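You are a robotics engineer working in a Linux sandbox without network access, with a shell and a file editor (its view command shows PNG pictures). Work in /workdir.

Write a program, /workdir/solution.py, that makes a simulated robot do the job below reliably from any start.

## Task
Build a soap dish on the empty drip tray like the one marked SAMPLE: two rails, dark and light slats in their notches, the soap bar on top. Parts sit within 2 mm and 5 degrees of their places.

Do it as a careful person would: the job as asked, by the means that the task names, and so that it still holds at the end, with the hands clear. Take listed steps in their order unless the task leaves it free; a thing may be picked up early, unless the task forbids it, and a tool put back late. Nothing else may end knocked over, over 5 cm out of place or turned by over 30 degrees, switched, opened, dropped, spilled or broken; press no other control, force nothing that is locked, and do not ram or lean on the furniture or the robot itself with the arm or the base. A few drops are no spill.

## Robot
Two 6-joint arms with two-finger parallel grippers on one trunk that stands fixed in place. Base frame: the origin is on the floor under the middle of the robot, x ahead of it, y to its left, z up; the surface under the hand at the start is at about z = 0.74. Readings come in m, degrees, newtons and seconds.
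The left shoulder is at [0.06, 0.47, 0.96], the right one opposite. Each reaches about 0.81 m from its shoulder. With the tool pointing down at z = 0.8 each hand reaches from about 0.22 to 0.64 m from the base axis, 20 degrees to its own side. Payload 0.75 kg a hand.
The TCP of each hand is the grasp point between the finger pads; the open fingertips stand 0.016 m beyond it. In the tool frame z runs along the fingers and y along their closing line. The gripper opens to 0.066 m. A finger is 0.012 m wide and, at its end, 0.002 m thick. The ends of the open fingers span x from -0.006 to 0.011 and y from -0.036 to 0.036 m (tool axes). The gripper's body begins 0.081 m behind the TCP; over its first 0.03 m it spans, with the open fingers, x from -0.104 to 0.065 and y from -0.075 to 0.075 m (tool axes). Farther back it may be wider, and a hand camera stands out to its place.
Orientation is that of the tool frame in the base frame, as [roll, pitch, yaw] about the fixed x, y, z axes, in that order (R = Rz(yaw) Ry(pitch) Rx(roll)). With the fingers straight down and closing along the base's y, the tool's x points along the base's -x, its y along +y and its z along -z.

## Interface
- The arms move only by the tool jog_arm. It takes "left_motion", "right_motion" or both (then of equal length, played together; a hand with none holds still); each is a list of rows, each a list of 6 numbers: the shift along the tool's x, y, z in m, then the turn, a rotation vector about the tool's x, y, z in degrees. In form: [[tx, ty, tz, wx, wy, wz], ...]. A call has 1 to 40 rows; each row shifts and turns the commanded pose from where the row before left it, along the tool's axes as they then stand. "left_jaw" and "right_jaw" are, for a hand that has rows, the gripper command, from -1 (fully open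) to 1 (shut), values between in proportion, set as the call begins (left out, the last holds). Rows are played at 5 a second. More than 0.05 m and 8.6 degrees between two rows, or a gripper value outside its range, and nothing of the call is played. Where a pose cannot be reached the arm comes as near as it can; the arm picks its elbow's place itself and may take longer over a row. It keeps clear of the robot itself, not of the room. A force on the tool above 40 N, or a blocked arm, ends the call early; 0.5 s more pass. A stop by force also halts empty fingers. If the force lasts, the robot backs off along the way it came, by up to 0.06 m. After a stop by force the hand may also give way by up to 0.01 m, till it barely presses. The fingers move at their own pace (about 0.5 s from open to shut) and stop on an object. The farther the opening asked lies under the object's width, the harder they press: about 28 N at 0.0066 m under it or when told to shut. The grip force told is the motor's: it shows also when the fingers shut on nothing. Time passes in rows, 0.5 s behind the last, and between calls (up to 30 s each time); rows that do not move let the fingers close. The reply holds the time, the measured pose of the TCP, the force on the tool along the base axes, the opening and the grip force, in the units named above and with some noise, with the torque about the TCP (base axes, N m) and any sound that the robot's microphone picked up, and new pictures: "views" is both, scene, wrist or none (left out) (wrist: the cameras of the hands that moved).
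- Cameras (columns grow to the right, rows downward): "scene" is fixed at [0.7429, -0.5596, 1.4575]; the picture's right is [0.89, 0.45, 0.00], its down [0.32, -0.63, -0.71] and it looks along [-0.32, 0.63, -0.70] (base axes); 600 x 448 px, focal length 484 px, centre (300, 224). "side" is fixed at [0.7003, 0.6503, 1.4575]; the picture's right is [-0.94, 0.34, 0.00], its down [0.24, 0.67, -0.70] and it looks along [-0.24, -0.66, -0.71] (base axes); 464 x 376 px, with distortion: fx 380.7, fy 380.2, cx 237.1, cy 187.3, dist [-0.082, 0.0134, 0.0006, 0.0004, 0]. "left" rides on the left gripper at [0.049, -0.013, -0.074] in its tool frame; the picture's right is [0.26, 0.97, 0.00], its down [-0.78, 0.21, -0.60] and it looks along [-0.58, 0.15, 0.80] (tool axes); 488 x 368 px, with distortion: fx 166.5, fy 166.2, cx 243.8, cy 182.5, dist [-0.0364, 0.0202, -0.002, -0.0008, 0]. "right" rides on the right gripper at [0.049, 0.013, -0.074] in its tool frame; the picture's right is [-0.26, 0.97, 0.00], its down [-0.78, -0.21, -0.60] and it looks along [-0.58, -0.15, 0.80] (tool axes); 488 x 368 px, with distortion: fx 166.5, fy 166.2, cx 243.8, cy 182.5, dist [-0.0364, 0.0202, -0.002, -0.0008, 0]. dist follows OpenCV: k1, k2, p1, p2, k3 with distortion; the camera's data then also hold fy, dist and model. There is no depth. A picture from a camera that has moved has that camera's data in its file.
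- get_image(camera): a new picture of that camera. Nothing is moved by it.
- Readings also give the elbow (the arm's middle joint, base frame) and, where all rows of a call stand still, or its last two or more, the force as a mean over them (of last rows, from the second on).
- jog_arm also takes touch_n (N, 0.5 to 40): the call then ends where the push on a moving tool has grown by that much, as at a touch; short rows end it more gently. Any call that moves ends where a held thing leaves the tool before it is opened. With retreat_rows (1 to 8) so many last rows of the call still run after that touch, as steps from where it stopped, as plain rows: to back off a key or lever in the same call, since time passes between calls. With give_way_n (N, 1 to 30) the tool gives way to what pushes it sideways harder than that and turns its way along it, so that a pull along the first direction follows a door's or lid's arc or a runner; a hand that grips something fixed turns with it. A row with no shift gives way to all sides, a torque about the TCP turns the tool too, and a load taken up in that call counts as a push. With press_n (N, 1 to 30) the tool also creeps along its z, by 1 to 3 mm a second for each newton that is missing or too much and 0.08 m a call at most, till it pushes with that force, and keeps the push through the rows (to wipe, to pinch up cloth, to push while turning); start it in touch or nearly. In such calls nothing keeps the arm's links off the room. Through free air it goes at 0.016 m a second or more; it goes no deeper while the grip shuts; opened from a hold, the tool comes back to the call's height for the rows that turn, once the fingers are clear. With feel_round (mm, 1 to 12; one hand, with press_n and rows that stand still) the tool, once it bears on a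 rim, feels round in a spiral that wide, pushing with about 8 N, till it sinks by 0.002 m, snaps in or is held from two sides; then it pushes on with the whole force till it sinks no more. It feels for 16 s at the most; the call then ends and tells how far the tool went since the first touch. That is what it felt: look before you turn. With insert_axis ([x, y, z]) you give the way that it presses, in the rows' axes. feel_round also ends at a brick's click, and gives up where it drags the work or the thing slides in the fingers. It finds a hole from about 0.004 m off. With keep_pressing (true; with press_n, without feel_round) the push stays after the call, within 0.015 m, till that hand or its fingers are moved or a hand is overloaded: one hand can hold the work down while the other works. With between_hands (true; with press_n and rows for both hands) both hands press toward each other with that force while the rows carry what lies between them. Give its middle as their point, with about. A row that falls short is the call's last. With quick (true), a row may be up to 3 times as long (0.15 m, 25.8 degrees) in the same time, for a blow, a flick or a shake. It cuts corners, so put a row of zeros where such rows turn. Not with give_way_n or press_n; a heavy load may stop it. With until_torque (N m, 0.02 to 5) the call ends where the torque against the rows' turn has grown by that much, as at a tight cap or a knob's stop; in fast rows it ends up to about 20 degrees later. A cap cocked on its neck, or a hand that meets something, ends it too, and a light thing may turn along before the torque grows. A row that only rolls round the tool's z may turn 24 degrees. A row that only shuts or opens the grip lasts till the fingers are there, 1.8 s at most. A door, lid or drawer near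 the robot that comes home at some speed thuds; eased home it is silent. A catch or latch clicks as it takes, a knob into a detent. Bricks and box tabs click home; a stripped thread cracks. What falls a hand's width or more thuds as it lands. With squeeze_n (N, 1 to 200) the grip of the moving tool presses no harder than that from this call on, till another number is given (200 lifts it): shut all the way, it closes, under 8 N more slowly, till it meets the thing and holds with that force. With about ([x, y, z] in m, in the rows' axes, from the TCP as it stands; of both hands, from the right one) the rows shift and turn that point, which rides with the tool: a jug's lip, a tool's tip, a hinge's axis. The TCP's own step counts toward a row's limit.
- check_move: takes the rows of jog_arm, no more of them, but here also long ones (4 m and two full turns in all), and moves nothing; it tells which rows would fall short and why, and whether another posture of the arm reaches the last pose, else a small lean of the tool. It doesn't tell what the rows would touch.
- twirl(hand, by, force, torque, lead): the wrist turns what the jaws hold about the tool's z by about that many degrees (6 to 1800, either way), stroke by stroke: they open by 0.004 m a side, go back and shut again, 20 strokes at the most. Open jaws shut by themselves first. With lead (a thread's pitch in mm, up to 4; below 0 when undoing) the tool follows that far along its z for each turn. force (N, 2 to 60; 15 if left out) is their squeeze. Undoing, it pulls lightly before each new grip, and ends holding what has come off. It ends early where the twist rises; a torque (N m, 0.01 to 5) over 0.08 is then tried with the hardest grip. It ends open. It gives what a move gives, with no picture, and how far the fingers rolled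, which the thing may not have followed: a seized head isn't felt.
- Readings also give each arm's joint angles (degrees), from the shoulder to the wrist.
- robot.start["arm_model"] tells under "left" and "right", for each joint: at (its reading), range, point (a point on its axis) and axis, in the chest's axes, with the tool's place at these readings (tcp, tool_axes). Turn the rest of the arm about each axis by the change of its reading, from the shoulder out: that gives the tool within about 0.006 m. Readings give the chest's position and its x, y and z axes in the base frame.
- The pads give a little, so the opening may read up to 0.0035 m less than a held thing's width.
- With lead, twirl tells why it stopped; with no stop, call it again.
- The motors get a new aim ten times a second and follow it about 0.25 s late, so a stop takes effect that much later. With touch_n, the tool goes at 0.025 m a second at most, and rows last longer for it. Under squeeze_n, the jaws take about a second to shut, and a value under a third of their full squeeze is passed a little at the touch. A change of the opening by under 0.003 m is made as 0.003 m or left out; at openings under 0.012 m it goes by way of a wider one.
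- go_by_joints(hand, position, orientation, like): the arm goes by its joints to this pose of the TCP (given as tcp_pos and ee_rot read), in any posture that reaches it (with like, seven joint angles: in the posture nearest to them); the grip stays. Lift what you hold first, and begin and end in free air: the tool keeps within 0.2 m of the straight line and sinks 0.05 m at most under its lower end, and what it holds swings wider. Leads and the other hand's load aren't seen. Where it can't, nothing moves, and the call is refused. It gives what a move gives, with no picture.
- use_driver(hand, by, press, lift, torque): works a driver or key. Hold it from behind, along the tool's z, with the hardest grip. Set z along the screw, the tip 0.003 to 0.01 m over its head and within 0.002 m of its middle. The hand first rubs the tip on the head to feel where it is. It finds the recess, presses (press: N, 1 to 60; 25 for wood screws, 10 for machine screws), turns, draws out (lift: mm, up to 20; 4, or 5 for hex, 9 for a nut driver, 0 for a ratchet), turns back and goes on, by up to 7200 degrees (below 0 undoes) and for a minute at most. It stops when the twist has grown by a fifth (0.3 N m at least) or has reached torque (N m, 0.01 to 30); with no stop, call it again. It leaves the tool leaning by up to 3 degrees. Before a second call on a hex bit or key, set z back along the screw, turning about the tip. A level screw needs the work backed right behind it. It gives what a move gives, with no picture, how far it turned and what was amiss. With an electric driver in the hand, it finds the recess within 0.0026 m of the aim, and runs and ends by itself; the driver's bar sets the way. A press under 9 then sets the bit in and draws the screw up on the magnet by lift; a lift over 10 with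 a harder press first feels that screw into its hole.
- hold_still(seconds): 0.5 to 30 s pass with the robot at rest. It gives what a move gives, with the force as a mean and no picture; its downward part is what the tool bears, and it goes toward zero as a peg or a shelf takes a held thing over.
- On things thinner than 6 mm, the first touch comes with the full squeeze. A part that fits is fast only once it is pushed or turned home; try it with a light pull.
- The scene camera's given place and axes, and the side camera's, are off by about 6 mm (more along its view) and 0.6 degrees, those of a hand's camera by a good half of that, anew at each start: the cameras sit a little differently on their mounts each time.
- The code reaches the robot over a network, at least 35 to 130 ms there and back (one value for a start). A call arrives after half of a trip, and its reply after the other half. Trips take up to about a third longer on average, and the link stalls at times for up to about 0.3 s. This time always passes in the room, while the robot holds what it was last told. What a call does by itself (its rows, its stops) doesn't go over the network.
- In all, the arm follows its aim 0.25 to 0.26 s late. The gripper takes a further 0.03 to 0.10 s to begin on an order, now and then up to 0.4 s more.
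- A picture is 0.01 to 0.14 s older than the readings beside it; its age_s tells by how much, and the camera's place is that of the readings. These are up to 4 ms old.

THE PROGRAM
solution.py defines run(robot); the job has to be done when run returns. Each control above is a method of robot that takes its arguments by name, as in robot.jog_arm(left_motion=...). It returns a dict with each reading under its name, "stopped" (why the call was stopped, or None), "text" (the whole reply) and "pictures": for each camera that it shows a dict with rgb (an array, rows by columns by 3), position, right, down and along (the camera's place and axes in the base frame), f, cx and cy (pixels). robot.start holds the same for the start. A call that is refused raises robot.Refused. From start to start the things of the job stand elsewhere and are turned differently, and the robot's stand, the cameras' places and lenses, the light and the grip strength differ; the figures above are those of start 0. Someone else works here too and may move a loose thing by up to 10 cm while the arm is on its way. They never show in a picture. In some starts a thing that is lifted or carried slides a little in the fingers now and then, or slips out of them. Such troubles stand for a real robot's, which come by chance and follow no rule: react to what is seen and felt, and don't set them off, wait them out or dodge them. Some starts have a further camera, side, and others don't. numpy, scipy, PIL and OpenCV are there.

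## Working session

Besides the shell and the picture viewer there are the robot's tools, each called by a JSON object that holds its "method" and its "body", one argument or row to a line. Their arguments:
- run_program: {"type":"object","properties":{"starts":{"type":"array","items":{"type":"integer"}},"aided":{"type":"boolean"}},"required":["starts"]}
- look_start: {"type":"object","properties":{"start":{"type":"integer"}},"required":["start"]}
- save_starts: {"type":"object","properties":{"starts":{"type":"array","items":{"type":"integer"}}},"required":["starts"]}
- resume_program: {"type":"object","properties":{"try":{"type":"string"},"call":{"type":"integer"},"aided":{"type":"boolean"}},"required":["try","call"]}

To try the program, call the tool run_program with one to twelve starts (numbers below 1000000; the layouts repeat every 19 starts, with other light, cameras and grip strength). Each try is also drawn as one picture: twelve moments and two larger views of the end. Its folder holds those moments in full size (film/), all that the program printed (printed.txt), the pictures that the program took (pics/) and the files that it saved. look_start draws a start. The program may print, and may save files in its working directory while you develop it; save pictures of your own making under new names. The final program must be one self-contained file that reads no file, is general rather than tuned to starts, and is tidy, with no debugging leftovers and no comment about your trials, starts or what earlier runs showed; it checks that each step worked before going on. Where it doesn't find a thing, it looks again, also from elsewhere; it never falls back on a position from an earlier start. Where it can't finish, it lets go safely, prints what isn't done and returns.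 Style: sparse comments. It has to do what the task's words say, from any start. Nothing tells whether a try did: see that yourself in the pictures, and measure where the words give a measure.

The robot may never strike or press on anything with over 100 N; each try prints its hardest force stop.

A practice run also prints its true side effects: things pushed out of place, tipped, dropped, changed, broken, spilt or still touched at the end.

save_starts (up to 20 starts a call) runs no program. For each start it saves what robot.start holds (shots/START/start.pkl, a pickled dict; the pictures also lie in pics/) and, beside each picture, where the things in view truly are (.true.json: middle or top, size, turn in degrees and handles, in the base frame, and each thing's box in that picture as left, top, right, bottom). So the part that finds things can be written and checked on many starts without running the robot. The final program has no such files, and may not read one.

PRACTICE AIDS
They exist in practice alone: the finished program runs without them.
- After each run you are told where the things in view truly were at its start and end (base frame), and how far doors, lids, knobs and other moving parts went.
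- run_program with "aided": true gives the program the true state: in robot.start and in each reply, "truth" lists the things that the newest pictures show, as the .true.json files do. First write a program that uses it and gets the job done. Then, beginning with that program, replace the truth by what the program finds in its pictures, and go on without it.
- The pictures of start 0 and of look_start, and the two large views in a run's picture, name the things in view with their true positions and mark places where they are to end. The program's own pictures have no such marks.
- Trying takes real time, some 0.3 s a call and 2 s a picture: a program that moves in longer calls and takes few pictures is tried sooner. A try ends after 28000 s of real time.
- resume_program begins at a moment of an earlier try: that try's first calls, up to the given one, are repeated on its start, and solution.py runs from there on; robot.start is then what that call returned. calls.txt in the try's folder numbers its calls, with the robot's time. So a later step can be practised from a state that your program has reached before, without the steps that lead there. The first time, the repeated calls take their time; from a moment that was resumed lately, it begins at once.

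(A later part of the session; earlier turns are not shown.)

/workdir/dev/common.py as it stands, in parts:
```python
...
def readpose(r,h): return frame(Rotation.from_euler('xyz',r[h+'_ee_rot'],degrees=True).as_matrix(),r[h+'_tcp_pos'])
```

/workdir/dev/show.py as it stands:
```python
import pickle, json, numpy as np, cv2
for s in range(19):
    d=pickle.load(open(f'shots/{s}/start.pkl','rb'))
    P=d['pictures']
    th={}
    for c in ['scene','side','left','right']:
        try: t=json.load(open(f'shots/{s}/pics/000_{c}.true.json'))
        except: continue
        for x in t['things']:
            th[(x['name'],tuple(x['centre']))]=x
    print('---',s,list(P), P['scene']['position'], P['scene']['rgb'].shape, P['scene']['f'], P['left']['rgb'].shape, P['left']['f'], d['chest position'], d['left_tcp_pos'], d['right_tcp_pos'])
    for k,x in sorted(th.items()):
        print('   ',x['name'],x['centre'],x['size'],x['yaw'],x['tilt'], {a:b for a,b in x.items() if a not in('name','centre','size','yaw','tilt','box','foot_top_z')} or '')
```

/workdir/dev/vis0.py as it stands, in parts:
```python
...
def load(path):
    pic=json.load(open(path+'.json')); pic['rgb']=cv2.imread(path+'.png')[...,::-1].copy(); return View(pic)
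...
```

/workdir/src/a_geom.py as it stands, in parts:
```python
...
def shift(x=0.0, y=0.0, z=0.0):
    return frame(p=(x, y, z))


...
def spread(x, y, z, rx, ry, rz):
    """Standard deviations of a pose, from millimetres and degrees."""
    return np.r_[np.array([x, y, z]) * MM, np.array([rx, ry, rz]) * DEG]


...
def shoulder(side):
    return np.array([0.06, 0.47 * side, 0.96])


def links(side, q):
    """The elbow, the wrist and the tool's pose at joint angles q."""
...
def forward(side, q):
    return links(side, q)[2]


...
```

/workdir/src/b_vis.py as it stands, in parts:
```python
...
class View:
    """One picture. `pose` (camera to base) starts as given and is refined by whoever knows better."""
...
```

```bash
cd /workdir && cat src/b_vis.py && cat dev/common.py dev/lib0.py dev/cal1.py
```

```text
# ---------------------------------------------------------------- vision

class View:
    """One picture. `pose` (camera to base) starts as given and is refined by whoever knows better."""

    def __init__(self, picture):
        u, _, vt = np.linalg.svd(np.array([picture["right"], picture["down"], picture["along"]]).T)
        self.given = frame(u @ vt, picture["position"])
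        self.pose = self.given
        self.rgb = np.asarray(picture["rgb"])
        self.size = np.array(self.rgb.shape[1::-1])
        self.f = np.array([picture["f"], picture.get("fy", picture["f"])])
        self.c = np.array([picture["cx"], picture["cy"]])
        self.k = np.array(picture.get("dist", np.zeros(5)), float)
        self.image = np.sqrt(self.rgb.astype(np.float32) + 4) * 16
        self.blocked = np.zeros(self.rgb.shape[:2], np.uint8)
        self.tensors = {}

    def pixels(self, P):
        """Projects points given in the camera's frame."""
        z = np.maximum(P[..., 2], 1e-3)
        x, y, k = P[..., 0] / z, P[..., 1] / z, self.k
        r = np.minimum(x * x + y * y, 4.0)
        g = 1 + r * (k[0] + r * (k[1] + r * k[4]))
        return np.stack([x * g + 2 * k[2] * x * y + k[3] * (r + 2 * x * x),
                         y * g + k[2] * (r + 2 * y * y) + 2 * k[3] * x * y], -1) * self.f + self.c

    def project(self, points):
        return self.pixels(apply(inv(self.pose), points))

    def index(self, uv):
        i = np.clip(np.rint(uv), 0, self.size - 1).astype(int)
        return i[..., 1], i[..., 0]

    def shows(self, uv):
        return ((uv > 3) & (uv < self.size - 4)).all(-1) & (self.blocked[self.index(uv)] == 0)

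    def block(self, points, margin=3):
        """Marks the convex hull of points (camera frame) as hidden behind the robot."""
        points = points[points[:, 2] > 2 * MM]
        if len(points) > 2:
            hull = cv2.convexHull(np.clip(self.pixels(points), -3000, 3000).astype(np.int32))
            cv2.fillConvexPoly(self.blocked, hull, 1)
            cv2.polylines(self.blocked, [hull], True, 1, 2 * margin + 1)

    def edginess(self, uv, normal, blur):
        """From -1 to 1: how much the picture at uv looks like an edge with that normal."""
        if blur not in self.tensors:
            soft = cv2.GaussianBlur(self.image, (0, 0), blur)
            gx, gy = (cv2.Sobel(soft, -1, *d) * (blur / 8) for d in ((1, 0), (0, 1)))
            self.tensors[blur] = np.stack([(gx * gx).sum(2), (gx * gy).sum(2), (gy * gy).sum(2)], -1)
        J = self.tensors[blur][self.index(uv)]
        nx, ny = normal[..., 0], normal[..., 1]
        square = J[..., 0] * nx * nx + 2 * J[..., 1] * nx * ny + J[..., 2] * ny * ny
        across, along = np.sqrt(np.abs(square)), np.sqrt(np.abs(J[..., 0] + J[..., 2] - square))
        return (across - along) / (across + along + 3.0) * self.shows(uv)

    def find_edges(self, uv, normal, reach):
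        """For each point, the offset along its normal to the likeliest edge, and that edge's contrast."""
        s = np.arange(-2 * reach - 2, 2 * reach + 2.01, 0.5)
        along = np.arange(-2.0, 2.1)[:, None] * (normal[:, ::-1] * [1, -1])[:, None, None]
        grid = (uv[:, None, None] + s[:, None, None] * normal[:, None, None] + along).astype(np.float32)
        profile = cv2.remap(self.image, grid.reshape(len(uv), -1, 2), None, cv2.INTER_CUBIC,
                            borderMode=cv2.BORDER_REPLICATE).reshape(len(uv), len(s), 5, 3).mean(2)
        g, s = np.linalg.norm(profile[:, 3:] - profile[:, :-3], axis=2), (s[3:] + s[:-3]) / 2
        peaks = (g[:, 1:-1] >= g[:, :-2]) & (g[:, 1:-1] > g[:, 2:])
        merit = peaks * np.minimum(g[:, 1:-1], 25) * np.exp(-0.5 * (s[1:-1] / reach) ** 2)
        i, k = np.arange(len(uv)), merit.argmax(1) + 1
        a, b, c = g[i, k - 1], g[i, k], g[i, k + 1]
        offset = s[k] + np.clip(0.25 * (a - c) / np.minimum(a - 2 * b + c, -1e-6), -0.5, 0.5)
        return offset, b * (merit.max(1) > 0)


def hidden(points, eye, boxes):
    ray = eye - points
    ray /= np.linalg.norm(ray, axis=1, keepdims=True)
    t = (boxes - points[:, None, None]) / np.where(abs(ray) < 1e-9, 1e-9, ray)[:, None, None]
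    return (t.max(2).min(2) > np.maximum(t.min(2).max(2), 0) + 2e-5).any(1)


def normals(view, T, points, ways):
    """Pixels and picture normals of edge points; T, or a stack of them, leads into the camera's frame."""
    R, p = np.swapaxes(T[..., :3, :3], -1, -2), T[..., None, :3, 3]
    uv = view.pixels(points @ R + p)
    d = view.pixels((points + ways * 1e-4) @ R + p) - uv
    return uv, d[..., ::-1] * [-1, 1] / (np.linalg.norm(d, axis=-1, keepdims=True) + 1e-12)


def edge_points(view, edges, T, step):
    ends = apply(T, edges)
    depth = np.maximum(ends[..., 2], 5 * MM)
    length = np.linalg.norm(np.diff(ends[..., :2] / depth[..., None], axis=1)[:, 0], axis=1) * view.f[0]
    count = np.clip(length / step, length > 3.5, 60).astype(int) * (ends[..., 2].min(1) > 5 * MM)
    which = np.repeat(np.arange(len(edges)), count)
    u = (np.arange(len(which)) - np.repeat(np.cumsum(count) - count, count) + 0.5) / count[which]
    u = u * depth[which, 0] / (u * depth[which, 0] + (1 - u) * depth[which, 1])
    span = edges[which, 1] - edges[which, 0]
    return edges[which, 0] + u[:, None] * span, span / np.linalg.norm(span, axis=1, keepdims=True)


def visible(view, shape, pose, others=(), step=4):
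    """Points and directions along the edges of a shape that the view shows; others may hide them."""
    T = inv(view.pose) @ pose
    points, ways = edge_points(view, shape.edges, T, step)
    keep = view.shows(view.pixels(apply(T, points)))
    points, ways = points[keep], ways[keep]
    for other, at in [(shape, pose), *others]:
        keep = ~hidden(apply(inv(at) @ pose, points), apply(inv(at), view.pose[:3, 3]), other.boxes)
        points, ways = points[keep], ways[keep]
    return points, ways


def match(view, T, points, ways, reach):
    """Finds each model edge point in the picture: target pixels, normals and weights."""
    uv, normal = normals(view, T, points, ways)
    offset, contrast = view.find_edges(uv, normal, reach)
    gap = uv[:, None] - uv
    across = abs((gap * normal).sum(2))
    crowded = ((across > 0.3) & (across < 2.5) & ((gap ** 2).sum(2) < 16)).any(1)
    weight = np.clip((contrast - 1.5) / 10, 0, 1) * np.where(crowded, 0.3, 1.0)
    return uv + normal * offset[:, None], normal, weight


def scores(views, shape, pose, candidates, others=(), blur=1.5, step=7):
    """Mean edge agreement of candidate poses that lie near `pose`."""
    total, count = np.zeros(len(candidates)), 0
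    for view in views:
        points, ways = visible(view, shape, pose, others, step)
        for k in range(0, len(candidates) if len(points) else 0, 500):
            uv, normal = normals(view, inv(view.pose) @ candidates[k:k + 500], points, ways)
            total[k:k + 500] += view.edginess(uv, normal, blur).sum(1)
        count += len(points)
    return total / max(count, 15)


def search(views, shape, pose, sigma, others=(), pivot=np.eye(4), tries=1500):
    """Random search with shrinking steps; sigma is the pose's spread in the axes of pose @ pivot."""
    rng = np.random.default_rng(0)
    pool = np.zeros((1, 6))
    for scale, blur, count in ((1.0, 2.5, tries), (0.3, 2.0, tries // 2), (0.12, 1.2, tries // 3), (0.05, 1.2, tries // 3)):
        steps = np.vstack([pool, pool[np.arange(count) % len(pool)] + rng.normal(size=(count, 6)) * sigma * scale])
        poses = pose @ pivot @ exp_many(steps) @ inv(pivot)
        merit = scores(views, shape, poses[0], poses, others, blur) - 0.004 * ((steps / sigma) ** 2).sum(1)
        order = np.argsort(-merit)
        pool = steps[order[:12]]
    return poses[order[0]]


def refine(views, shape, pose, prior, sigma, others=(), pivot=np.eye(4), reaches=(2.0, 1.5, 1.0, 1.0)):
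    """Fits the edges to a fraction of a pixel. Returns the pose and the share of edge points that agree."""
    x = log(inv(prior @ pivot) @ pose @ pivot)
    agree = 0.0

    def at(x):
        return prior @ pivot @ exp(x) @ inv(pivot)

    for reach in reaches:
        seen = []
        for view in views:
            points, ways = visible(view, shape, at(x), others)
            if len(points) > 3:
                seen.append((view, points, *match(view, inv(view.pose) @ at(x), points, ways, reach)))
        if not seen:
            break

        def misses(x):
            return np.concatenate([((v.project(apply(at(x), p)) - uv) * n).sum(1) for v, p, uv, n, _ in seen])

        weight = np.concatenate([s[4] for s in seen])
        r = misses(x)
        J = np.stack([(misses(x + d) - r) / 1e-5 for d in np.eye(6) * 1e-5], 1)
        step = np.zeros(6)
        for _ in range(6):
            w = weight / (1 + ((r + J @ step) / (0.45 * reach)) ** 2) / (1.2 * reach) ** 2
            step = -np.linalg.solve(J.T * w @ J + np.diag(sigma ** -2.0), J.T @ (w * r) + x / sigma ** 2)
        x = x + step
        agree = ((abs(r + J @ step) < 0.8) & (weight > 0.05)).sum() / max(len(r), 15)
    return at(x), agree


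# One finger in the tool's frame, y counted from its pad: three sharp edges and three convex lumps.
FINGER_EDGES = MM * np.array([[(10.08, 0.19, 16.63), (2.48, 0.0, 16.3)], [(-1.62, 0.26, 15.05), (-22.83, 6.08, -44.0)],
                              [(8.79, 2.62, 15.85), (13.79, 12.41, -8.2)]])
FINGER_LUMPS = [MM * np.array(lump) for lump in (
    [(10, 0, 16.6), (9, 2.6, 16), (-1, 0, 16), (-1, 2.6, 16), (-27, 7, -55), (-27, 26, -55), (20, 5, -38), (20, 25, -38)],
    [(x, y, z) for x, z in ((20, -37), (25.5, -40), (28, -46), (27, -55), (20, -60)) for y in (6, 25)],
    [(x, y, z) for x in (-25, 0, 21) for y in (7, 20, 36) for z in (-56, -68)])]


def both_fingers(points, gap):
    one = points + [0, gap / 2, 0]
    return np.concatenate([one, one * [1, -1, 1]])


def block_fingers(view, mount, gap):
    for lump in FINGER_LUMPS:
        for points in np.split(both_fingers(lump, gap), 2):
            view.block(apply(inv(mount), points))


def find_mount(view, given, gap):
    """Where the hand camera truly sits on the tool, from the outline of the open fingers."""
    edges = both_fingers(FINGER_EDGES, gap)
    points, ways = edge_points(view, edges, inv(given), 3)
    rng, x = np.random.default_rng(0), np.zeros(6)
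    for scale, blur in ((4.5, 2.5), (1.0, 1.5), (0.3, 1.2)):
        steps = x + np.c_[rng.normal(size=(3000, 3)) * scale * MM, np.zeros((3000, 3))]
        uv, normal = normals(view, np.linalg.inv(exp_many(steps) @ given), points, ways)
        x = steps[view.edginess(uv, normal, blur).sum(1).argmax()]
    for reach in (2.0, 1.2, 1.0):
        uv, normal, weight = match(view, inv(exp(x) @ given), points, ways, reach)

        def misses(x):
            r = ((view.pixels(apply(inv(exp(x) @ given), points)) - uv) * normal).sum(1)
            return np.r_[r * weight, x / spread(6, 6, 6, 0.2, 0.2, 0.2)]

        fit = least_squares(misses, x, loss="soft_l1", f_scale=0.3 * reach, x_scale=MM)
        x = fit.x
    return exp(x) @ given, np.mean((abs(fit.fun[:-6]) < 0.6) & (weight > 0.3))
import sys,pickle,json,time,glob,os
for f in sorted(glob.glob('/workdir/src/[a-z]_*.py')): exec(compile(open(f).read(),f,'exec'))
np.set_printoptions(precision=2,suppress=True,linewidth=170)
U=np.array([1e3]*3+[1/DEG]*3)
def draw(v,items,sc=2,box=None,mask=False):
    im=(255*(v.rgb[...,::-1]/255.)**0.8).astype(np.uint8)
    if mask: im[...,0]=np.where(v.blocked>0,np.minimum(im[...,0].astype(int)+70,255),im[...,0])
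    im=cv2.resize(im,None,fx=sc,fy=sc,interpolation=cv2.INTER_CUBIC).copy()
    for i,(sh,T) in enumerate(items):
        P,_=visible(v,sh,T,[x for k,x in enumerate(items) if k!=i],2)
        for u in v.project(apply(T,P)): cv2.circle(im,tuple(((u+.5)*sc-.5).round().astype(int)),0 if sc<3 else 1,[(0,0,255),(0,255,255),(255,0,255),(0,255,0)][i%4],-1)
    return im if box is None else im[box[1]*sc:box[3]*sc,box[0]*sc:box[2]*sc]
def montage(ims,cols,fn='/workdir/dev/z.png'):
    H=max(i.shape[0] for i in ims);W=max(i.shape[1] for i in ims); rows=(len(ims)+cols-1)//cols
    M=np.zeros((rows*H,cols*W,3),np.uint8)
    for k,i in enumerate(ims): M[k//cols*H:k//cols*H+i.shape[0],k%cols*W:k%cols*W+i.shape[1]]=i
    cv2.imwrite(fn,M)
def readpose(r,h): return frame(Rotation.from_euler('xyz',r[h+'_ee_rot'],degrees=True).as_matrix(),r[h+'_tcp_pos'])
import numpy as np, pickle, time
from scipy.spatial.transform import Rotation as Ro
np.set_printoptions(precision=4,suppress=True,linewidth=170)
SH={'left':np.array([0.06,0.47,0.96]),'right':np.array([0.06,-0.47,0.96])}
SG={'left':-1.0,'right':1.0}
L1=np.hypot(0.0595,0.3); A1=np.arctan2(0.0595,0.3); L2=0.3; LT=0.1998
LO=np.radians([-175,-104,2,-175,-105,-175]); HI=np.radians([175,70,178,175,126,175])
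def Rz(a): c,s=np.cos(a),np.sin(a); return np.array([[c,-s,0],[s,c,0],[0,0,1.]])
def Ry(a): c,s=np.cos(a),np.sin(a); return np.array([[c,0,s],[0,1.,0],[-s,0,c]])
def Rx(a): c,s=np.cos(a),np.sin(a); return np.array([[1.,0,0],[0,c,-s],[0,s,c]])
def fk(h,q):
    s=SG[h]
    R=Rz(s*q[0])@Ry(q[1]); p=SH[h]+R@[0.0595,0,0.3]
    R=R@Ry(q[2]); p=p+R@[0,0,L2]
    R=R@Rz(s*q[3])@Ry(q[4])@Rz(s*q[5])
    return p+R[:,2]*LT,R
def ik(h,p,R):
    s=SG[h]; w=p-R[:,2]*LT-SH[h]
    r=np.hypot(w[0],w[1]); d=np.linalg.norm(w)
    c=(d*d-L1*L1-L2*L2)/(2*L1*L2)
    if abs(c)>1: return None
    b=np.arccos(c)
    u=np.arctan2(r,w[2])-np.arctan2(L2*np.sin(b),L1+L2*c)
    q0=np.arctan2(w[1],w[0]); q1=u-A1; q2=b+A1
    M=(Rz(q0)@Ry(q1+q2)).T@R
    q4=np.arccos(np.clip(M[2,2],-1,1)); q3=np.arctan2(M[1,2],M[0,2]); q5=np.arctan2(M[2,1],-M[2,0])
    return np.array([s*q0,q1,q2,s*q3,q4,s*q5])
def ok(q): return q is not None and (q>=LO).all() and (q<=HI).all()
DOWN=np.diag([-1.,1,-1])
def tool(yaw,tilt=0,roll=0):
    # yaw: heading of the tool's -x; tilt: fingers lean toward that heading; roll: lean toward its left
    return Rz(np.radians(yaw))@Rx(np.radians(roll))@Ry(-np.radians(tilt))@DOWN
def pose(r,h): return np.array(r[h+'_tcp_pos']),Ro.from_euler('xyz',r[h+'_ee_rot'],degrees=True).as_matrix()
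def joints(r,h): return np.radians(np.array(r[h+'_joint angles'])[[0,1,3,4,5,6]])
def rv(R): return np.degrees(Ro.from_matrix(R).as_rotvec())
class Arm:
    def __init__(s,robot,h):
        s.robot=robot; s.h=h; s.r=robot.start; s.p,s.R=pose(s.r,h)
    def rows(s,p,R,step=0.03,turn=8.0,hold=0,n=None):
        w=Ro.from_matrix(s.R.T@R).as_rotvec()
        n=n or max(1,int(np.ceil(max(np.linalg.norm(p-s.p)/step,np.degrees(np.linalg.norm(w))/turn))))
        out=[];Rc=s.R;dR=Ro.from_rotvec(w/n).as_matrix()
        for i in range(n):
            out.append([*map(float,Rc.T@(p-s.p)/n),*map(float,np.degrees(w/n))]); Rc=Rc@dR
        return out+[[0.]*6]*hold
    def go(s,p=None,R=None,jaw=None,step=0.03,turn=8.0,hold=0,n=None,**kw):
        p=s.p if p is None else np.array(p,float); R=s.R if R is None else R
        kw[s.h+'_motion']=s.rows(p,R,step,turn,hold,n)
        if jaw is not None: kw[s.h+'_jaw']=jaw
        s.r=s.robot.jog_arm(**kw); s.p,s.R=p,R
        return s.r
    def rep(s,tag=''):
        p,R=pose(s.r,s.h); q=ik(s.h,s.p,s.R)
        print(tag,'t',s.r['t'],'cmd',s.p,'err mm',(p-s.p)*1e3,'rot',rv(R@s.R.T).round(2),'dq',None if q is None else np.degrees(joints(s.r,s.h)-q).round(2),'F',s.r[s.h+'_ft_force'],'gap',s.r[s.h+'_finger_gap'],s.r['stopped'] or '')
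CAM={'left':np.array([0.049,-0.013,-0.074]),'right':np.array([0.049,0.013,-0.074])}
def lean(az,t,yaw):
    # tool leaning by t toward azimuth az, tool's -x heading yaw
    return Rz(np.radians(az))@Ry(-np.radians(t))@Rz(np.radians(yaw-az))@DOWN
def jgo(a,p,R,jaw=None,hold=2,**kw):
    # joint-space interpolation
    q0=ik(a.h,a.p,a.R); q1=ik(a.h,np.array(p,float),R); assert ok(q1),(p,q1)
    n=int(np.ceil(np.abs(q1-q0).max()/np.radians(4)))+1
    rows=[]
    for i in range(1,n+1):
        pi,Ri=fk(a.h,q0+(q1-q0)*i/n); rows+=a.rows(pi,Ri,0.045,8.4); a.p,a.R=pi,Ri
    rows+=[[0.]*6]*hold
    while rows:
        k={a.h+'_motion':rows[:40]}; rows=rows[40:]
        if jaw is not None: k[a.h+'_jaw']=jaw
        if not rows: k.update(kw)
        a.r=a.robot.jog_arm(**k)
        if a.r['stopped']: print('STOP',a.r['stopped'])
    return a.r
exec(open('/workdir/dev/common.py').read())
data={}; ims=[]
for s in range(3):
    l=pickle.load(open(f'runs/005_start{s}/log.pkl','rb'))
    for h in ('left','right'):
        L=[x for x in l if x['h']==h]; v=View(L[0]['pictures'][h]); M0=inv(readpose(L[0],h))@v.given
        M,ag=find_mount(v,M0,L[0][h+'_finger_gap']); print(s,h,'mount',log(M@inv(M0))*U,ag)
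        if s==0 and h=='left':
            for x in L[0:5:4]:
                v=View(x['pictures'][h]); block_fingers(v,M,x[h+'_finger_gap']); ims.append(draw(v,[],1,mask=True))
        W=on_table(*L[0]['T'][:2],-np.pi/2,8*MM); out=[]; t0=time.time()
        for x in L:
            if x['tag']!='tray': continue
            v=View(x['pictures'][h]); rd=v.given@inv(M0); v.pose=rd@M; block_fingers(v,M,x[h+'_finger_gap'])
            piv=inv(W)@v.pose
            T=search([v],TRAY,W,spread(5,5,5,3.5,3.5,3.5),[(SURROUND,W@SURROUND_AT)],piv,4000)
            T,ag=refine([v],TRAY,T,T,spread(20,20,20,10,10,10),[(SURROUND,T@SURROUND_AT)])
            true=W@inv(T)@v.pose@inv(M); out.append((solve(SIDE[h],rd),x['cmd'],true,ag,inv(v.pose)@T,M,W))
            if len(out) in(3,15) and s<2: ims.append(draw(v,[(TRAY,T)],1))
        print('  agree',np.array([o[3] for o in out]),'t',(time.time()-t0)/22)
        data[s,h]=out
pickle.dump(data,open('dev/cal1.pkl','wb')); montage(ims[:9],3)
```

View /workdir/start0/pics/000_scene.png

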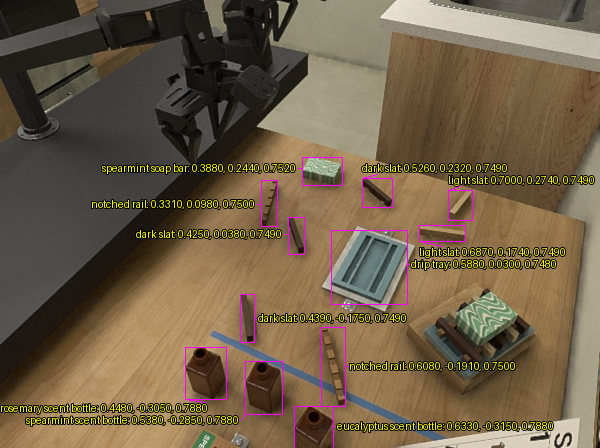

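```bash
cd /workdir && cat dev/e4.py && ls dev runs && python dev/show.py | head -60
```

```text
def run(robot):
    A={h:Arm(robot,h) for h in ('left','right')}; log=[]
    T=np.array([x['centre'] for x in robot.start['truth'] if x['name']=='drip tray'][0])
    rng=np.random.default_rng(1)
    park=lambda h:jgo(A[h],[0.28,-0.42*SG[h],1.02],tool(0),jaw=-1)
    park('right')
    for h in ('left','right'):
        a=A[h]; s=-SG[h]
        def rec(tag): log.append(dict(tag=tag,h=h,T=T,cmd=ik(h,a.p,a.R),**{k:v for k,v in a.r.items() if k not in('text','truth')}))
        jgo(a,[0.40,s*0.12,0.90],tool(0,-30),views='wrist'); rec('gap')
        for j in (-.5,0,.4,.7,1): a.go(jaw=j,hold=3,views='wrist'); rec('gap')
        a.go(jaw=-1)
        poses=[]
        while len(poses)<22:
            p=rng.uniform([0.32,-0.12,0.82],[0.62,0.3,0.95])*[1,s,1]
            R=lean(rng.uniform(-120,120),rng.uniform(0,40),rng.uniform(-180,180))
            d=R.T@(T-p-R@CAM[h]); D=np.linalg.norm(d); q=ik(h,p,R)
            if not ok(q) or D>0.27 or d[2]/D<0.9 or d[0]/D>0.0 or d[0]/D<-0.35 or q[4]<0.4 or abs(q[5])>2.9 or q[1]>1.15: continue
            poses.append((q[5],p,R))
        for _,p,R in sorted(poses,key=lambda x:-x[0]):
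            jgo(a,p,R,views='wrist'); rec('tray')
        jgo(a,[0.40,s*0.2,0.98],tool(0)); park(h)
    pickle.dump(log,open('log.pkl','wb'))
dev:
an3.py
an3b.py
cal1.pkl
cal1.py
common.py
e1.py
e2.py
e3.py
e4.py
fing.pkl
fing.py
fing2.py
geo.py
geo2.py
geo3.py
k0.py
lib0.py
m0.png
m12.png
m18.png
m6.png
mk.py
mont.py
plot.py
show.py
vis0.py
z.png
z.py
z2.png

runs:
002_start0
003_start0
004_start0
005_start0
005_start1
005_start2
--- 0 ['scene', 'right', 'left', 'side'] [ 0.7429 -0.5596  1.4575] (448, 600, 3) 483.8 (368, 488, 3) 166.5 [-0.0002, -0.0, 0.96] [0.309, 0.1734, 1.0701] [0.3436, -0.0864, 1.0284]
    dark slat [0.425, 0.038, 0.749] [0.088, 0.011, 0.018] -49.0 0 
    dark slat [0.439, -0.175, 0.749] [0.088, 0.011, 0.018] -52.0 0 
    dark slat [0.526, 0.232, 0.749] [0.088, 0.011, 0.018] -30.0 0 
    drip tray [0.588, 0.03, 0.748] [0.148, 0.096, 0.016] -90.0 0 
    eucalyptus scent bottle [0.633, -0.315, 0.788] [0.04, 0.04, 0.096] -96.0 0 
    light slat [0.687, 0.174, 0.749] [0.088, 0.011, 0.018] 15.0 0 
    light slat [0.7, 0.274, 0.749] [0.088, 0.011, 0.018] -101.0 0 
    notched rail [0.331, 0.098, 0.75] [0.128, 0.01, 0.02] -72.0 0 
    notched rail [0.608, -0.191, 0.75] [0.128, 0.01, 0.02] -53.0 0 
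    rosemary scent bottle [0.448, -0.305, 0.788] [0.04, 0.04, 0.096] -87.0 0 
    spearmint scent bottle [0.538, -0.285, 0.788] [0.04, 0.04, 0.096] -86.0 0 
    spearmint soap bar [0.388, 0.244, 0.752] [0.078, 0.054, 0.024] 6.0 0 
--- 1 ['scene', 'right', 'left', 'side'] [ 0.7181 -0.4785  1.5999] (448, 600, 3) 502.6 (368, 488, 3) 166.5 [0.0001, 0.0001, 0.9599] [0.3941, 0.2601, 1.0562] [0.3246, -0.1403, 1.0037]
    dark slat [0.351, 0.218, 0.749] [0.088, 0.011, 0.018] -147.0 0 
    dark slat [0.368, -0.198, 0.749] [0.088, 0.011, 0.018] -75.0 0 
    dark slat [0.588, 0.162, 0.749] [0.088, 0.011, 0.018] -107.0 0 
    drip tray [0.588, -0.02, 0.748] [0.148, 0.096, 0.016] -90.0 0 
    eucalyptus scent bottle [0.633, -0.365, 0.788] [0.04, 0.04, 0.096] -96.0 0 
    light slat [0.443, 0.03, 0.749] [0.088, 0.011, 0.018] -122.0 0 
    light slat [0.459, 0.203, 0.749] [0.088, 0.011, 0.018] 128.0 0 
    notched rail [0.319, 0.049, 0.75] [0.128, 0.01, 0.02] 111.0 0 
    notched rail [0.595, -0.181, 0.75] [0.128, 0.01, 0.02] -172.0 0 
    rosemary scent bottle [0.448, -0.355, 0.788] [0.04, 0.04, 0.096] -87.0 0 
    spearmint scent bottle [0.538, -0.335, 0.788] [0.04, 0.04, 0.096] -86.0 0 
    spearmint soap bar [0.416, -0.097, 0.752] [0.078, 0.054, 0.024] 15.0 0 
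--- 2 ['scene', 'right', 'left', 'side'] [0.7275 0.6548 1.4243] (448, 600, 3) 505.2 (368, 488, 3) 166.5 [-0.0, -0.0002, 0.9598] [0.3089, 0.1738, 1.066] [0.3333, -0.1187, 0.9792]
    dark slat [0.349, 0.036, 0.749] [0.088, 0.011, 0.018] -80.0 0 
    dark slat [0.379, 0.148, 0.749] [0.088, 0.011, 0.018] -60.0 0 
    dark slat [0.404, 0.25, 0.749] [0.088, 0.011, 0.018] -25.0 0 
    drip tray [0.588, -0.02, 0.748] [0.148, 0.096, 0.016] -90.0 0 
    eucalyptus scent bottle [0.633, -0.365, 0.788] [0.04, 0.04, 0.096] -96.0 0 
    light slat [0.651, 0.166, 0.749] [0.088, 0.011, 0.018] -115.0 0 
    light slat [0.732, 0.199, 0.749] [0.088, 0.011, 0.018] -61.0 0 
    notched rail [0.323, -0.141, 0.75] [0.128, 0.01, 0.02] -171.0 0 
    notched rail [0.412, -0.275, 0.75] [0.128, 0.01, 0.02] 36.0 0 
    rosemary scent bottle [0.448, -0.355, 0.788] [0.04, 0.04, 0.096] -87.0 0 
    spearmint scent bottle [0.538, -0.335, 0.788] [0.04, 0.04, 0.096] -86.0 0 
    spearmint soap bar [0.475, 0.142, 0.752] [0.078, 0.054, 0.024] -13.0 0 
--- 3 ['scene', 'right', 'left', 'side'] [ 0.4883 -0.5675  1.5096] (448, 600, 3) 517.8 (368, 488, 3) 166.5 [0.0001, 0.0001, 0.9598] [0.3851, 0.1632, 0.9813] [0.271, -0.1021, 1.0746]
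    dark slat [0.304, 0.009, 0.749] [0.088, 0.011, 0.018] -39.0 0 
    dark slat [0.329, 0.183, 0.749] [0.088, 0.011, 0.018] 93.0 0 
    dark slat [0.431, 0.083, 0.749] [0.088, 0.011, 0.018] -111.0 0 
    drip tray [0.588, 0.03, 0.748] [0.148, 0.096, 0.016] -90.0 0 
    light slat [0.579, -0.199, 0.749] [0.088, 0.011, 0.018] -52.0 0 
    light slat [0.694, 0.216, 0.749] [0.088, 0.011, 0.018] -126.0 0 
    notched rail [0.369, -0.101, 0.75] [0.128, 0.01, 0.02] -96.0 0 
    notched rail [0.456, -0.133, 0.75] [0.128, 0.01, 0.02] -57.0 0 
    rosemary scent bottle [0.448, -0.305, 0.788] [0.04, 0.04, 0.096] -87.0 0 
    spearmint scent bottle [0.538, -0.285, 0.788] [0.04, 0.04, 0.096] -86.0 0 
    spearmint soap bar [0.555, 0.251, 0.752] [0.078, 0.054, 0.024] 152.0 0 
--- 4 ['scene', 'right', 'left', 'side'] [0.7277 0.5001 1.5671] (448, 600, 3) 522.6 (368, 488, 3) 166.5 [0.0, -0.0001, 0.96] [0.2766, 0.0875, 1.0572] [0.3694, -0.1962, 1.0274]
    dark slat [0.314, -0.117, 0.749] [0.088, 0.011, 0.018] 66.0 0 
    dark slat [0.351, 0.228, 0.749] [0.088, 0.011, 0.018] 45.0 0 
    dark slat [0.355, 0.06, 0.749] [0.088, 0.011, 0.018] -10.0 0 
    drip tray [0.588, -0.02, 0.748] [0.148, 0.096, 0.016] -90.0 0 
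    eucalyptus scent bottle [0.633, -0.365, 0.788] [0.04, 0.04, 0.096] -96.0 0 
    light slat [0.428, 0.159, 0.749] [0.088, 0.011, 0.018] -88.0 0 
    light slat [0.517, 0.216, 0.749] [0.088, 0.011, 0.018] 20.0 0 
    notched rail [0.49, -0.002, 0.75] [0.128, 0.01, 0.02] 92.0 0 Traceback (most recent call last):
  File "/workdir/dev/show.py", line 13, in <module>
    print('   ',x['name'],x['centre'],x['size'],x['yaw'],x['tilt'], {a:b for a,b in x.items() if a not in('name','centre','size','yaw','tilt','box','foot_top_z')} or '')
    ~~~~~^^^^^^^^^^^^^^^^^^^^^^^^^^^^^^^^^^^^^^^^^^^^^^^^^^^^^^^^^^^^^^^^^^^^^^^^^^^^^^^^^^^^^^^^^^^^^^^^^^^^^^^^^^^^^^^^^^^^^^^^^^^^^^^^^^^^^^^^^^^^^^^^^^^^^^^^^^^^^^^^
BrokenPipeError: [Errno 32] Broken pipe
```

```bash
cd /workdir && cat > dev/cal2.py <<'EOF'
exec(open('/workdir/dev/common.py').read())
data=pickle.load(open('dev/cal1.pkl','rb'))
def grav(side,q):
    # gravity lever arms (m) about each joint
    out=np.zeros(6)
    def U_(q):
        e,w,T=links(side,q); s=shoulder(side)
        return 0.8*(s[2]+e[2])/2+0.9*(e[2]+w[2])/2+0.3*w[2]+0.7*(T[2,3]-0.13*T[2,2])
    for i in range(6):
        d=np.zeros(6); d[i]=1e-5; out[i]=-(U_(q+d)-U_(q-d))/2e-5*9.81
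    return out
for name,use in [('off',[0]),('off+flex',[0,1]),('off+flex+gain',[0,1,2]),('off+flex+stick',[0,1,3]),('all',[0,1,2,3])]:
  print('=====',name)
  for (s,h),L in data.items():
    side=SIDE[h]; L=[x for x in L if x[3]>0.6]
    G=np.array([grav(side,x[0]) for x in L]); Q=np.array([x[0] for x in L]); C=np.array([x[1] for x in L])
    def res(x,pr=True):
        off,flex,gain,stick,mt,base,tr=x[:6],x[6:12],x[12:18],x[18:24],x[24:30],x[30:36],x[36:39]
        r=[]
        for k,(q,c,true,ag,TC,M,W) in enumerate(L):
            qq=q+off+(flex*G[k] if 1 in use else 0)+(gain*(q-Q.mean(0)) if 2 in use else 0)+(stick*np.tanh((c-q)/(0.1*DEG)) if 3 in use else 0)
            B=shift(*shoulder(side))@exp(base)@shift(*-shoulder(side))
            T=B@forward(side,qq)@exp(mt)@M@TC
            Wt=W@exp([tr[0],tr[1],0,0,0,tr[2]])
            r.append(log(inv(Wt)@T)/spread(.3,.3,.4,.3,.3,.15))
        r=np.concatenate(r)
        return np.r_[r,off/(3*DEG),flex/(3*DEG),gain/0.05,stick/DEG,mt/spread(.7,.7,.7,.4,.4,.4),base/spread(1,1,1,.2,.2,.2),tr/[.6e-3,.6e-3,.4*DEG]]
    f=least_squares(res,np.zeros(39),loss='soft_l1',x_scale=1e-2); x=f.x
    R=f.fun[:len(L)*6].reshape(-1,6)*spread(.3,.3,.4,.3,.3,.15)*U
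    print(s,h,len(L),'rms',R.std(0),'off',x[:6]/DEG,'flex',x[6:12]/DEG if 1 in use else '','gain',x[12:18]*100 if 2 in use else '','stick',x[18:24]/DEG if 3 in use else '')
    if name=='all': print('     mt',x[24:30]*U,'base',x[30:36]*U,'G',G.mean(0),G.std(0))
EOF
python dev/cal2.py
```

```text
===== off
0 left 21 rms [1.91 0.53 1.87 1.06 0.68 0.48] off [-1.38 -0.59  0.38  3.73  0.56  1.75] flex  gain  stick 
0 right 22 rms [0.66 0.47 0.73 1.07 0.52 0.14] off [-0.65 -0.32 -0.15  1.21  1.52 -1.58] flex  gain  stick 
1 left 22 rms [0.97 0.81 1.62 0.97 1.27 0.17] off [-0.75 -0.35  0.31  1.84  0.8   2.38] flex  gain  stick 
1 right 22 rms [1.01 1.24 2.29 1.77 0.89 0.33] off [-0.29  0.46 -0.36  0.28  1.01 -6.18] flex  gain  stick Traceback (most recent call last):
  File "/workdir/dev/cal2.py", line 16, in <module>
    G=np.array([grav(side,x[0]) for x in L]); Q=np.array([x[0] for x in L]); C=np.array([x[1] for x in L])
                ~~~~^^^^^^^^^^^
  File "/workdir/dev/cal2.py", line 10, in grav
    d=np.zeros(6); d[i]=1e-5; out[i]=-(U_(q+d)-U_(q-d))/2e-5*9.81
                                          ~^~
TypeError: unsupported operand type(s) for +: 'NoneType' and 'float'
```

```bash
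cd /workdir && cat > /tmp/a.py <<'EOF'
exec(open('/workdir/dev/common.py').read())
data=pickle.load(open('dev/cal1.pkl','rb'))
for k,L in data.items(): print(k,[i for i,x in enumerate(L) if x[0] is None])
for s in range(3):
    l=pickle.load(open(f'runs/005_start{s}/log.pkl','rb'))
    for h in ('left','right'):
        L=[x for x in l if x['h']==h]
        E=[];M=[]
        for x in L:
            q=np.radians(np.array(x[h+'_joint angles'])[[0,1,3,4,5,6]])
            E.append(log(inv(forward(SIDE[h],q))@readpose(x,h))*U)
            M.append(log(inv(readpose(x,h))@View(x['pictures'][h]).given)*U)
        E=np.array(E);M=np.array(M)
        print(s,h,abs(E).max(0),M.std(0))
        if s==2: print(np.array([np.degrees(x['cmd']) for x in L[6:]])[:,2], np.array([x[h+'_joint angles'][3] for x in L[6:]]))
EOF
python /tmp/a.py
```

```text
(0, 'left') []
(0, 'right') []
(1, 'left') []
(1, 'right') []
(2, 'left') [0]
(2, 'right') []
0 left [0.69 0.72 0.72 0.13 0.14 0.15] [0.6  0.74 0.25 0.05 0.04 0.02]
0 right [0.72 0.77 0.63 0.1  0.16 0.13] [0.45 0.44 0.19 0.06 0.05 0.03]
1 left [0.69 0.77 0.87 0.15 0.15 0.12] [0.38 0.56 0.24 0.05 0.06 0.03]
1 right [0.61 0.86 0.71 0.08 0.11 0.12] [0.34 0.33 0.2  0.04 0.05 0.03]
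2 left [0.59 0.55 0.55 0.13 0.12 0.17] [0.6  0.43 0.28 0.07 0.08 0.04]
[13.53 68.34 38.76 46.74 36.21 62.25 50.26 81.12 31.6  48.46 77.04 78.39 59.67 45.67 66.27 68.88 17.51 43.32 22.6  28.26 52.13 53.1 ] [15.1 68.1 37.9 47.1 35.8 61.9 49.6 80.7 30.1 48.2 76.5 78.  59.5 45.4 65.7 68.3 17.5 42.5 22.  26.2 51.4 53.2]
2 right [0.82 0.47 0.51 0.14 0.14 0.15] [0.38 0.32 0.23 0.05 0.08 0.04]
[60.92 32.72 71.73 46.15 74.01 70.88 33.45 21.   44.07 83.48 55.97 81.35 38.37 30.59 58.8  49.06 48.69 61.65 60.03 30.31 53.39 21.44] [60.2 31.4 70.5 46.7 73.2 70.7 32.2 19.7 42.8 82.8 56.2 80.7 39.3 29.  57.8 49.  47.4 61.5 60.2 29.  53.1 20.8]
```

```bash
cd /workdir && cat > /tmp/a.py <<'EOF'
exec(open('/workdir/dev/common.py').read())
for s in range(2):
    l=pickle.load(open(f'runs/005_start{s}/log.pkl','rb'))
    for h in ('left','right'):
        L=[x for x in l if x['h']==h]
        A=[];b=[]
        for x in L:
            T=readpose(x,h); g=View(x['pictures'][h]).given
            A.append(np.c_[T[:3,:3],np.eye(3)]); b.append(g[:3,3]-T[:3,3])
        A=np.vstack(A);b=np.concatenate(b); x_=np.linalg.lstsq(A,b,rcond=None)[0]
        print(s,h,x_*1e3,(A@x_-b).std()*1e3)
        if s==0 and h=='left':
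            for x in L[:12]: print(log(inv(readpose(x,h))@View(x['pictures'][h]).given)*U, x[h+'_tcp_pos'],x[h+'_ee_rot'],x['pictures'][h]['position'],x['pictures'][h].get('age_s'))
            print(L[0]['pictures'][h].keys(), L[0]['pictures'][h]['right'])
EOF
python /tmp/a.py
```

```text
0 left [ 48.54 -12.93 -73.88  -0.02   1.     0.02] 0.13891726742205035
[ 48.62 -11.9  -74.05 -31.12 -23.87  72.47] [0.3997, 0.1174, 0.9029] [180.0, -29.6, 180.0] [0.39 0.11 0.99] 0.05
[ 48.68 -11.84 -73.87 -31.15 -23.94  72.43] [0.4002, 0.1169, 0.9031] [-179.9, -29.7, 179.9] [0.39 0.11 0.99] 0.031
[ 48.65 -11.87 -73.98 -31.17 -23.89  72.46] [0.4003, 0.1168, 0.9031] [-179.8, -29.7, 179.9] [0.39 0.11 0.99] 0.043
[ 48.6  -11.87 -73.89 -31.12 -23.89  72.45] [0.4004, 0.1168, 0.9031] [-179.8, -29.7, 179.9] [0.39 0.11 0.99] 0.049
[ 48.69 -11.97 -73.95 -31.12 -23.95  72.44] [0.4005, 0.1167, 0.9031] [-179.8, -29.8, 179.9] [0.4  0.1  0.99] 0.031
[ 48.65 -12.   -74.06 -31.15 -23.9   72.46] [0.4005, 0.1166, 0.9031] [-179.7, -29.8, 179.9] [0.4  0.1  0.99] 0.046
[ 47.81 -13.36 -74.26 -31.13 -23.97  72.43] [0.5084, 0.0271, 0.9176] [170.3, -15.2, -55.9] [0.55 0.02 1.  ] 0.028
[ 47.58 -12.73 -74.01 -31.24 -23.97  72.46] [0.5132, 0.0979, 0.8485] [-149.9, -8.7, -97.8] [0.48 0.07 0.93] 0.053
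[ 47.66 -12.56 -73.82 -31.2  -23.94  72.42] [0.522, 0.0401, 0.8428] [-153.0, 21.2, -109.5] [ 0.48 -0.02  0.89] 0.05
[ 47.49 -13.03 -74.28 -31.2  -23.92  72.42] [0.4812, 0.1402, 0.8815] [172.2, -23.1, -87.3] [0.5  0.13 0.97] 0.033
[ 47.76 -13.14 -74.63 -31.24 -23.94  72.44] [0.5539, 0.0888, 0.8509] [173.2, -35.5, -85.9] [0.58 0.09 0.94] 0.045
[ 47.63 -12.45 -73.97 -31.18 -23.89  72.43] [0.5496, 0.0897, 0.8165] [-163.5, -1.9, -123.9] [0.52 0.06 0.89] 0.029
dict_keys(['position', 'right', 'down', 'along', 'f', 'cx', 'cy', 'fy', 'dist', 'model', 'age_s', 'rgb']) [-0.22  0.97  0.13]
0 right [ 48.58  12.93 -73.87  -0.46  -0.57   0.29] 0.13994350706952863
1 left [ 48.56 -12.81 -73.92  -0.17   0.68  -0.02] 0.15032522774848175
1 right [ 48.56  12.83 -74.01  -0.23  -0.48   0.11] 0.13519882747191153
```

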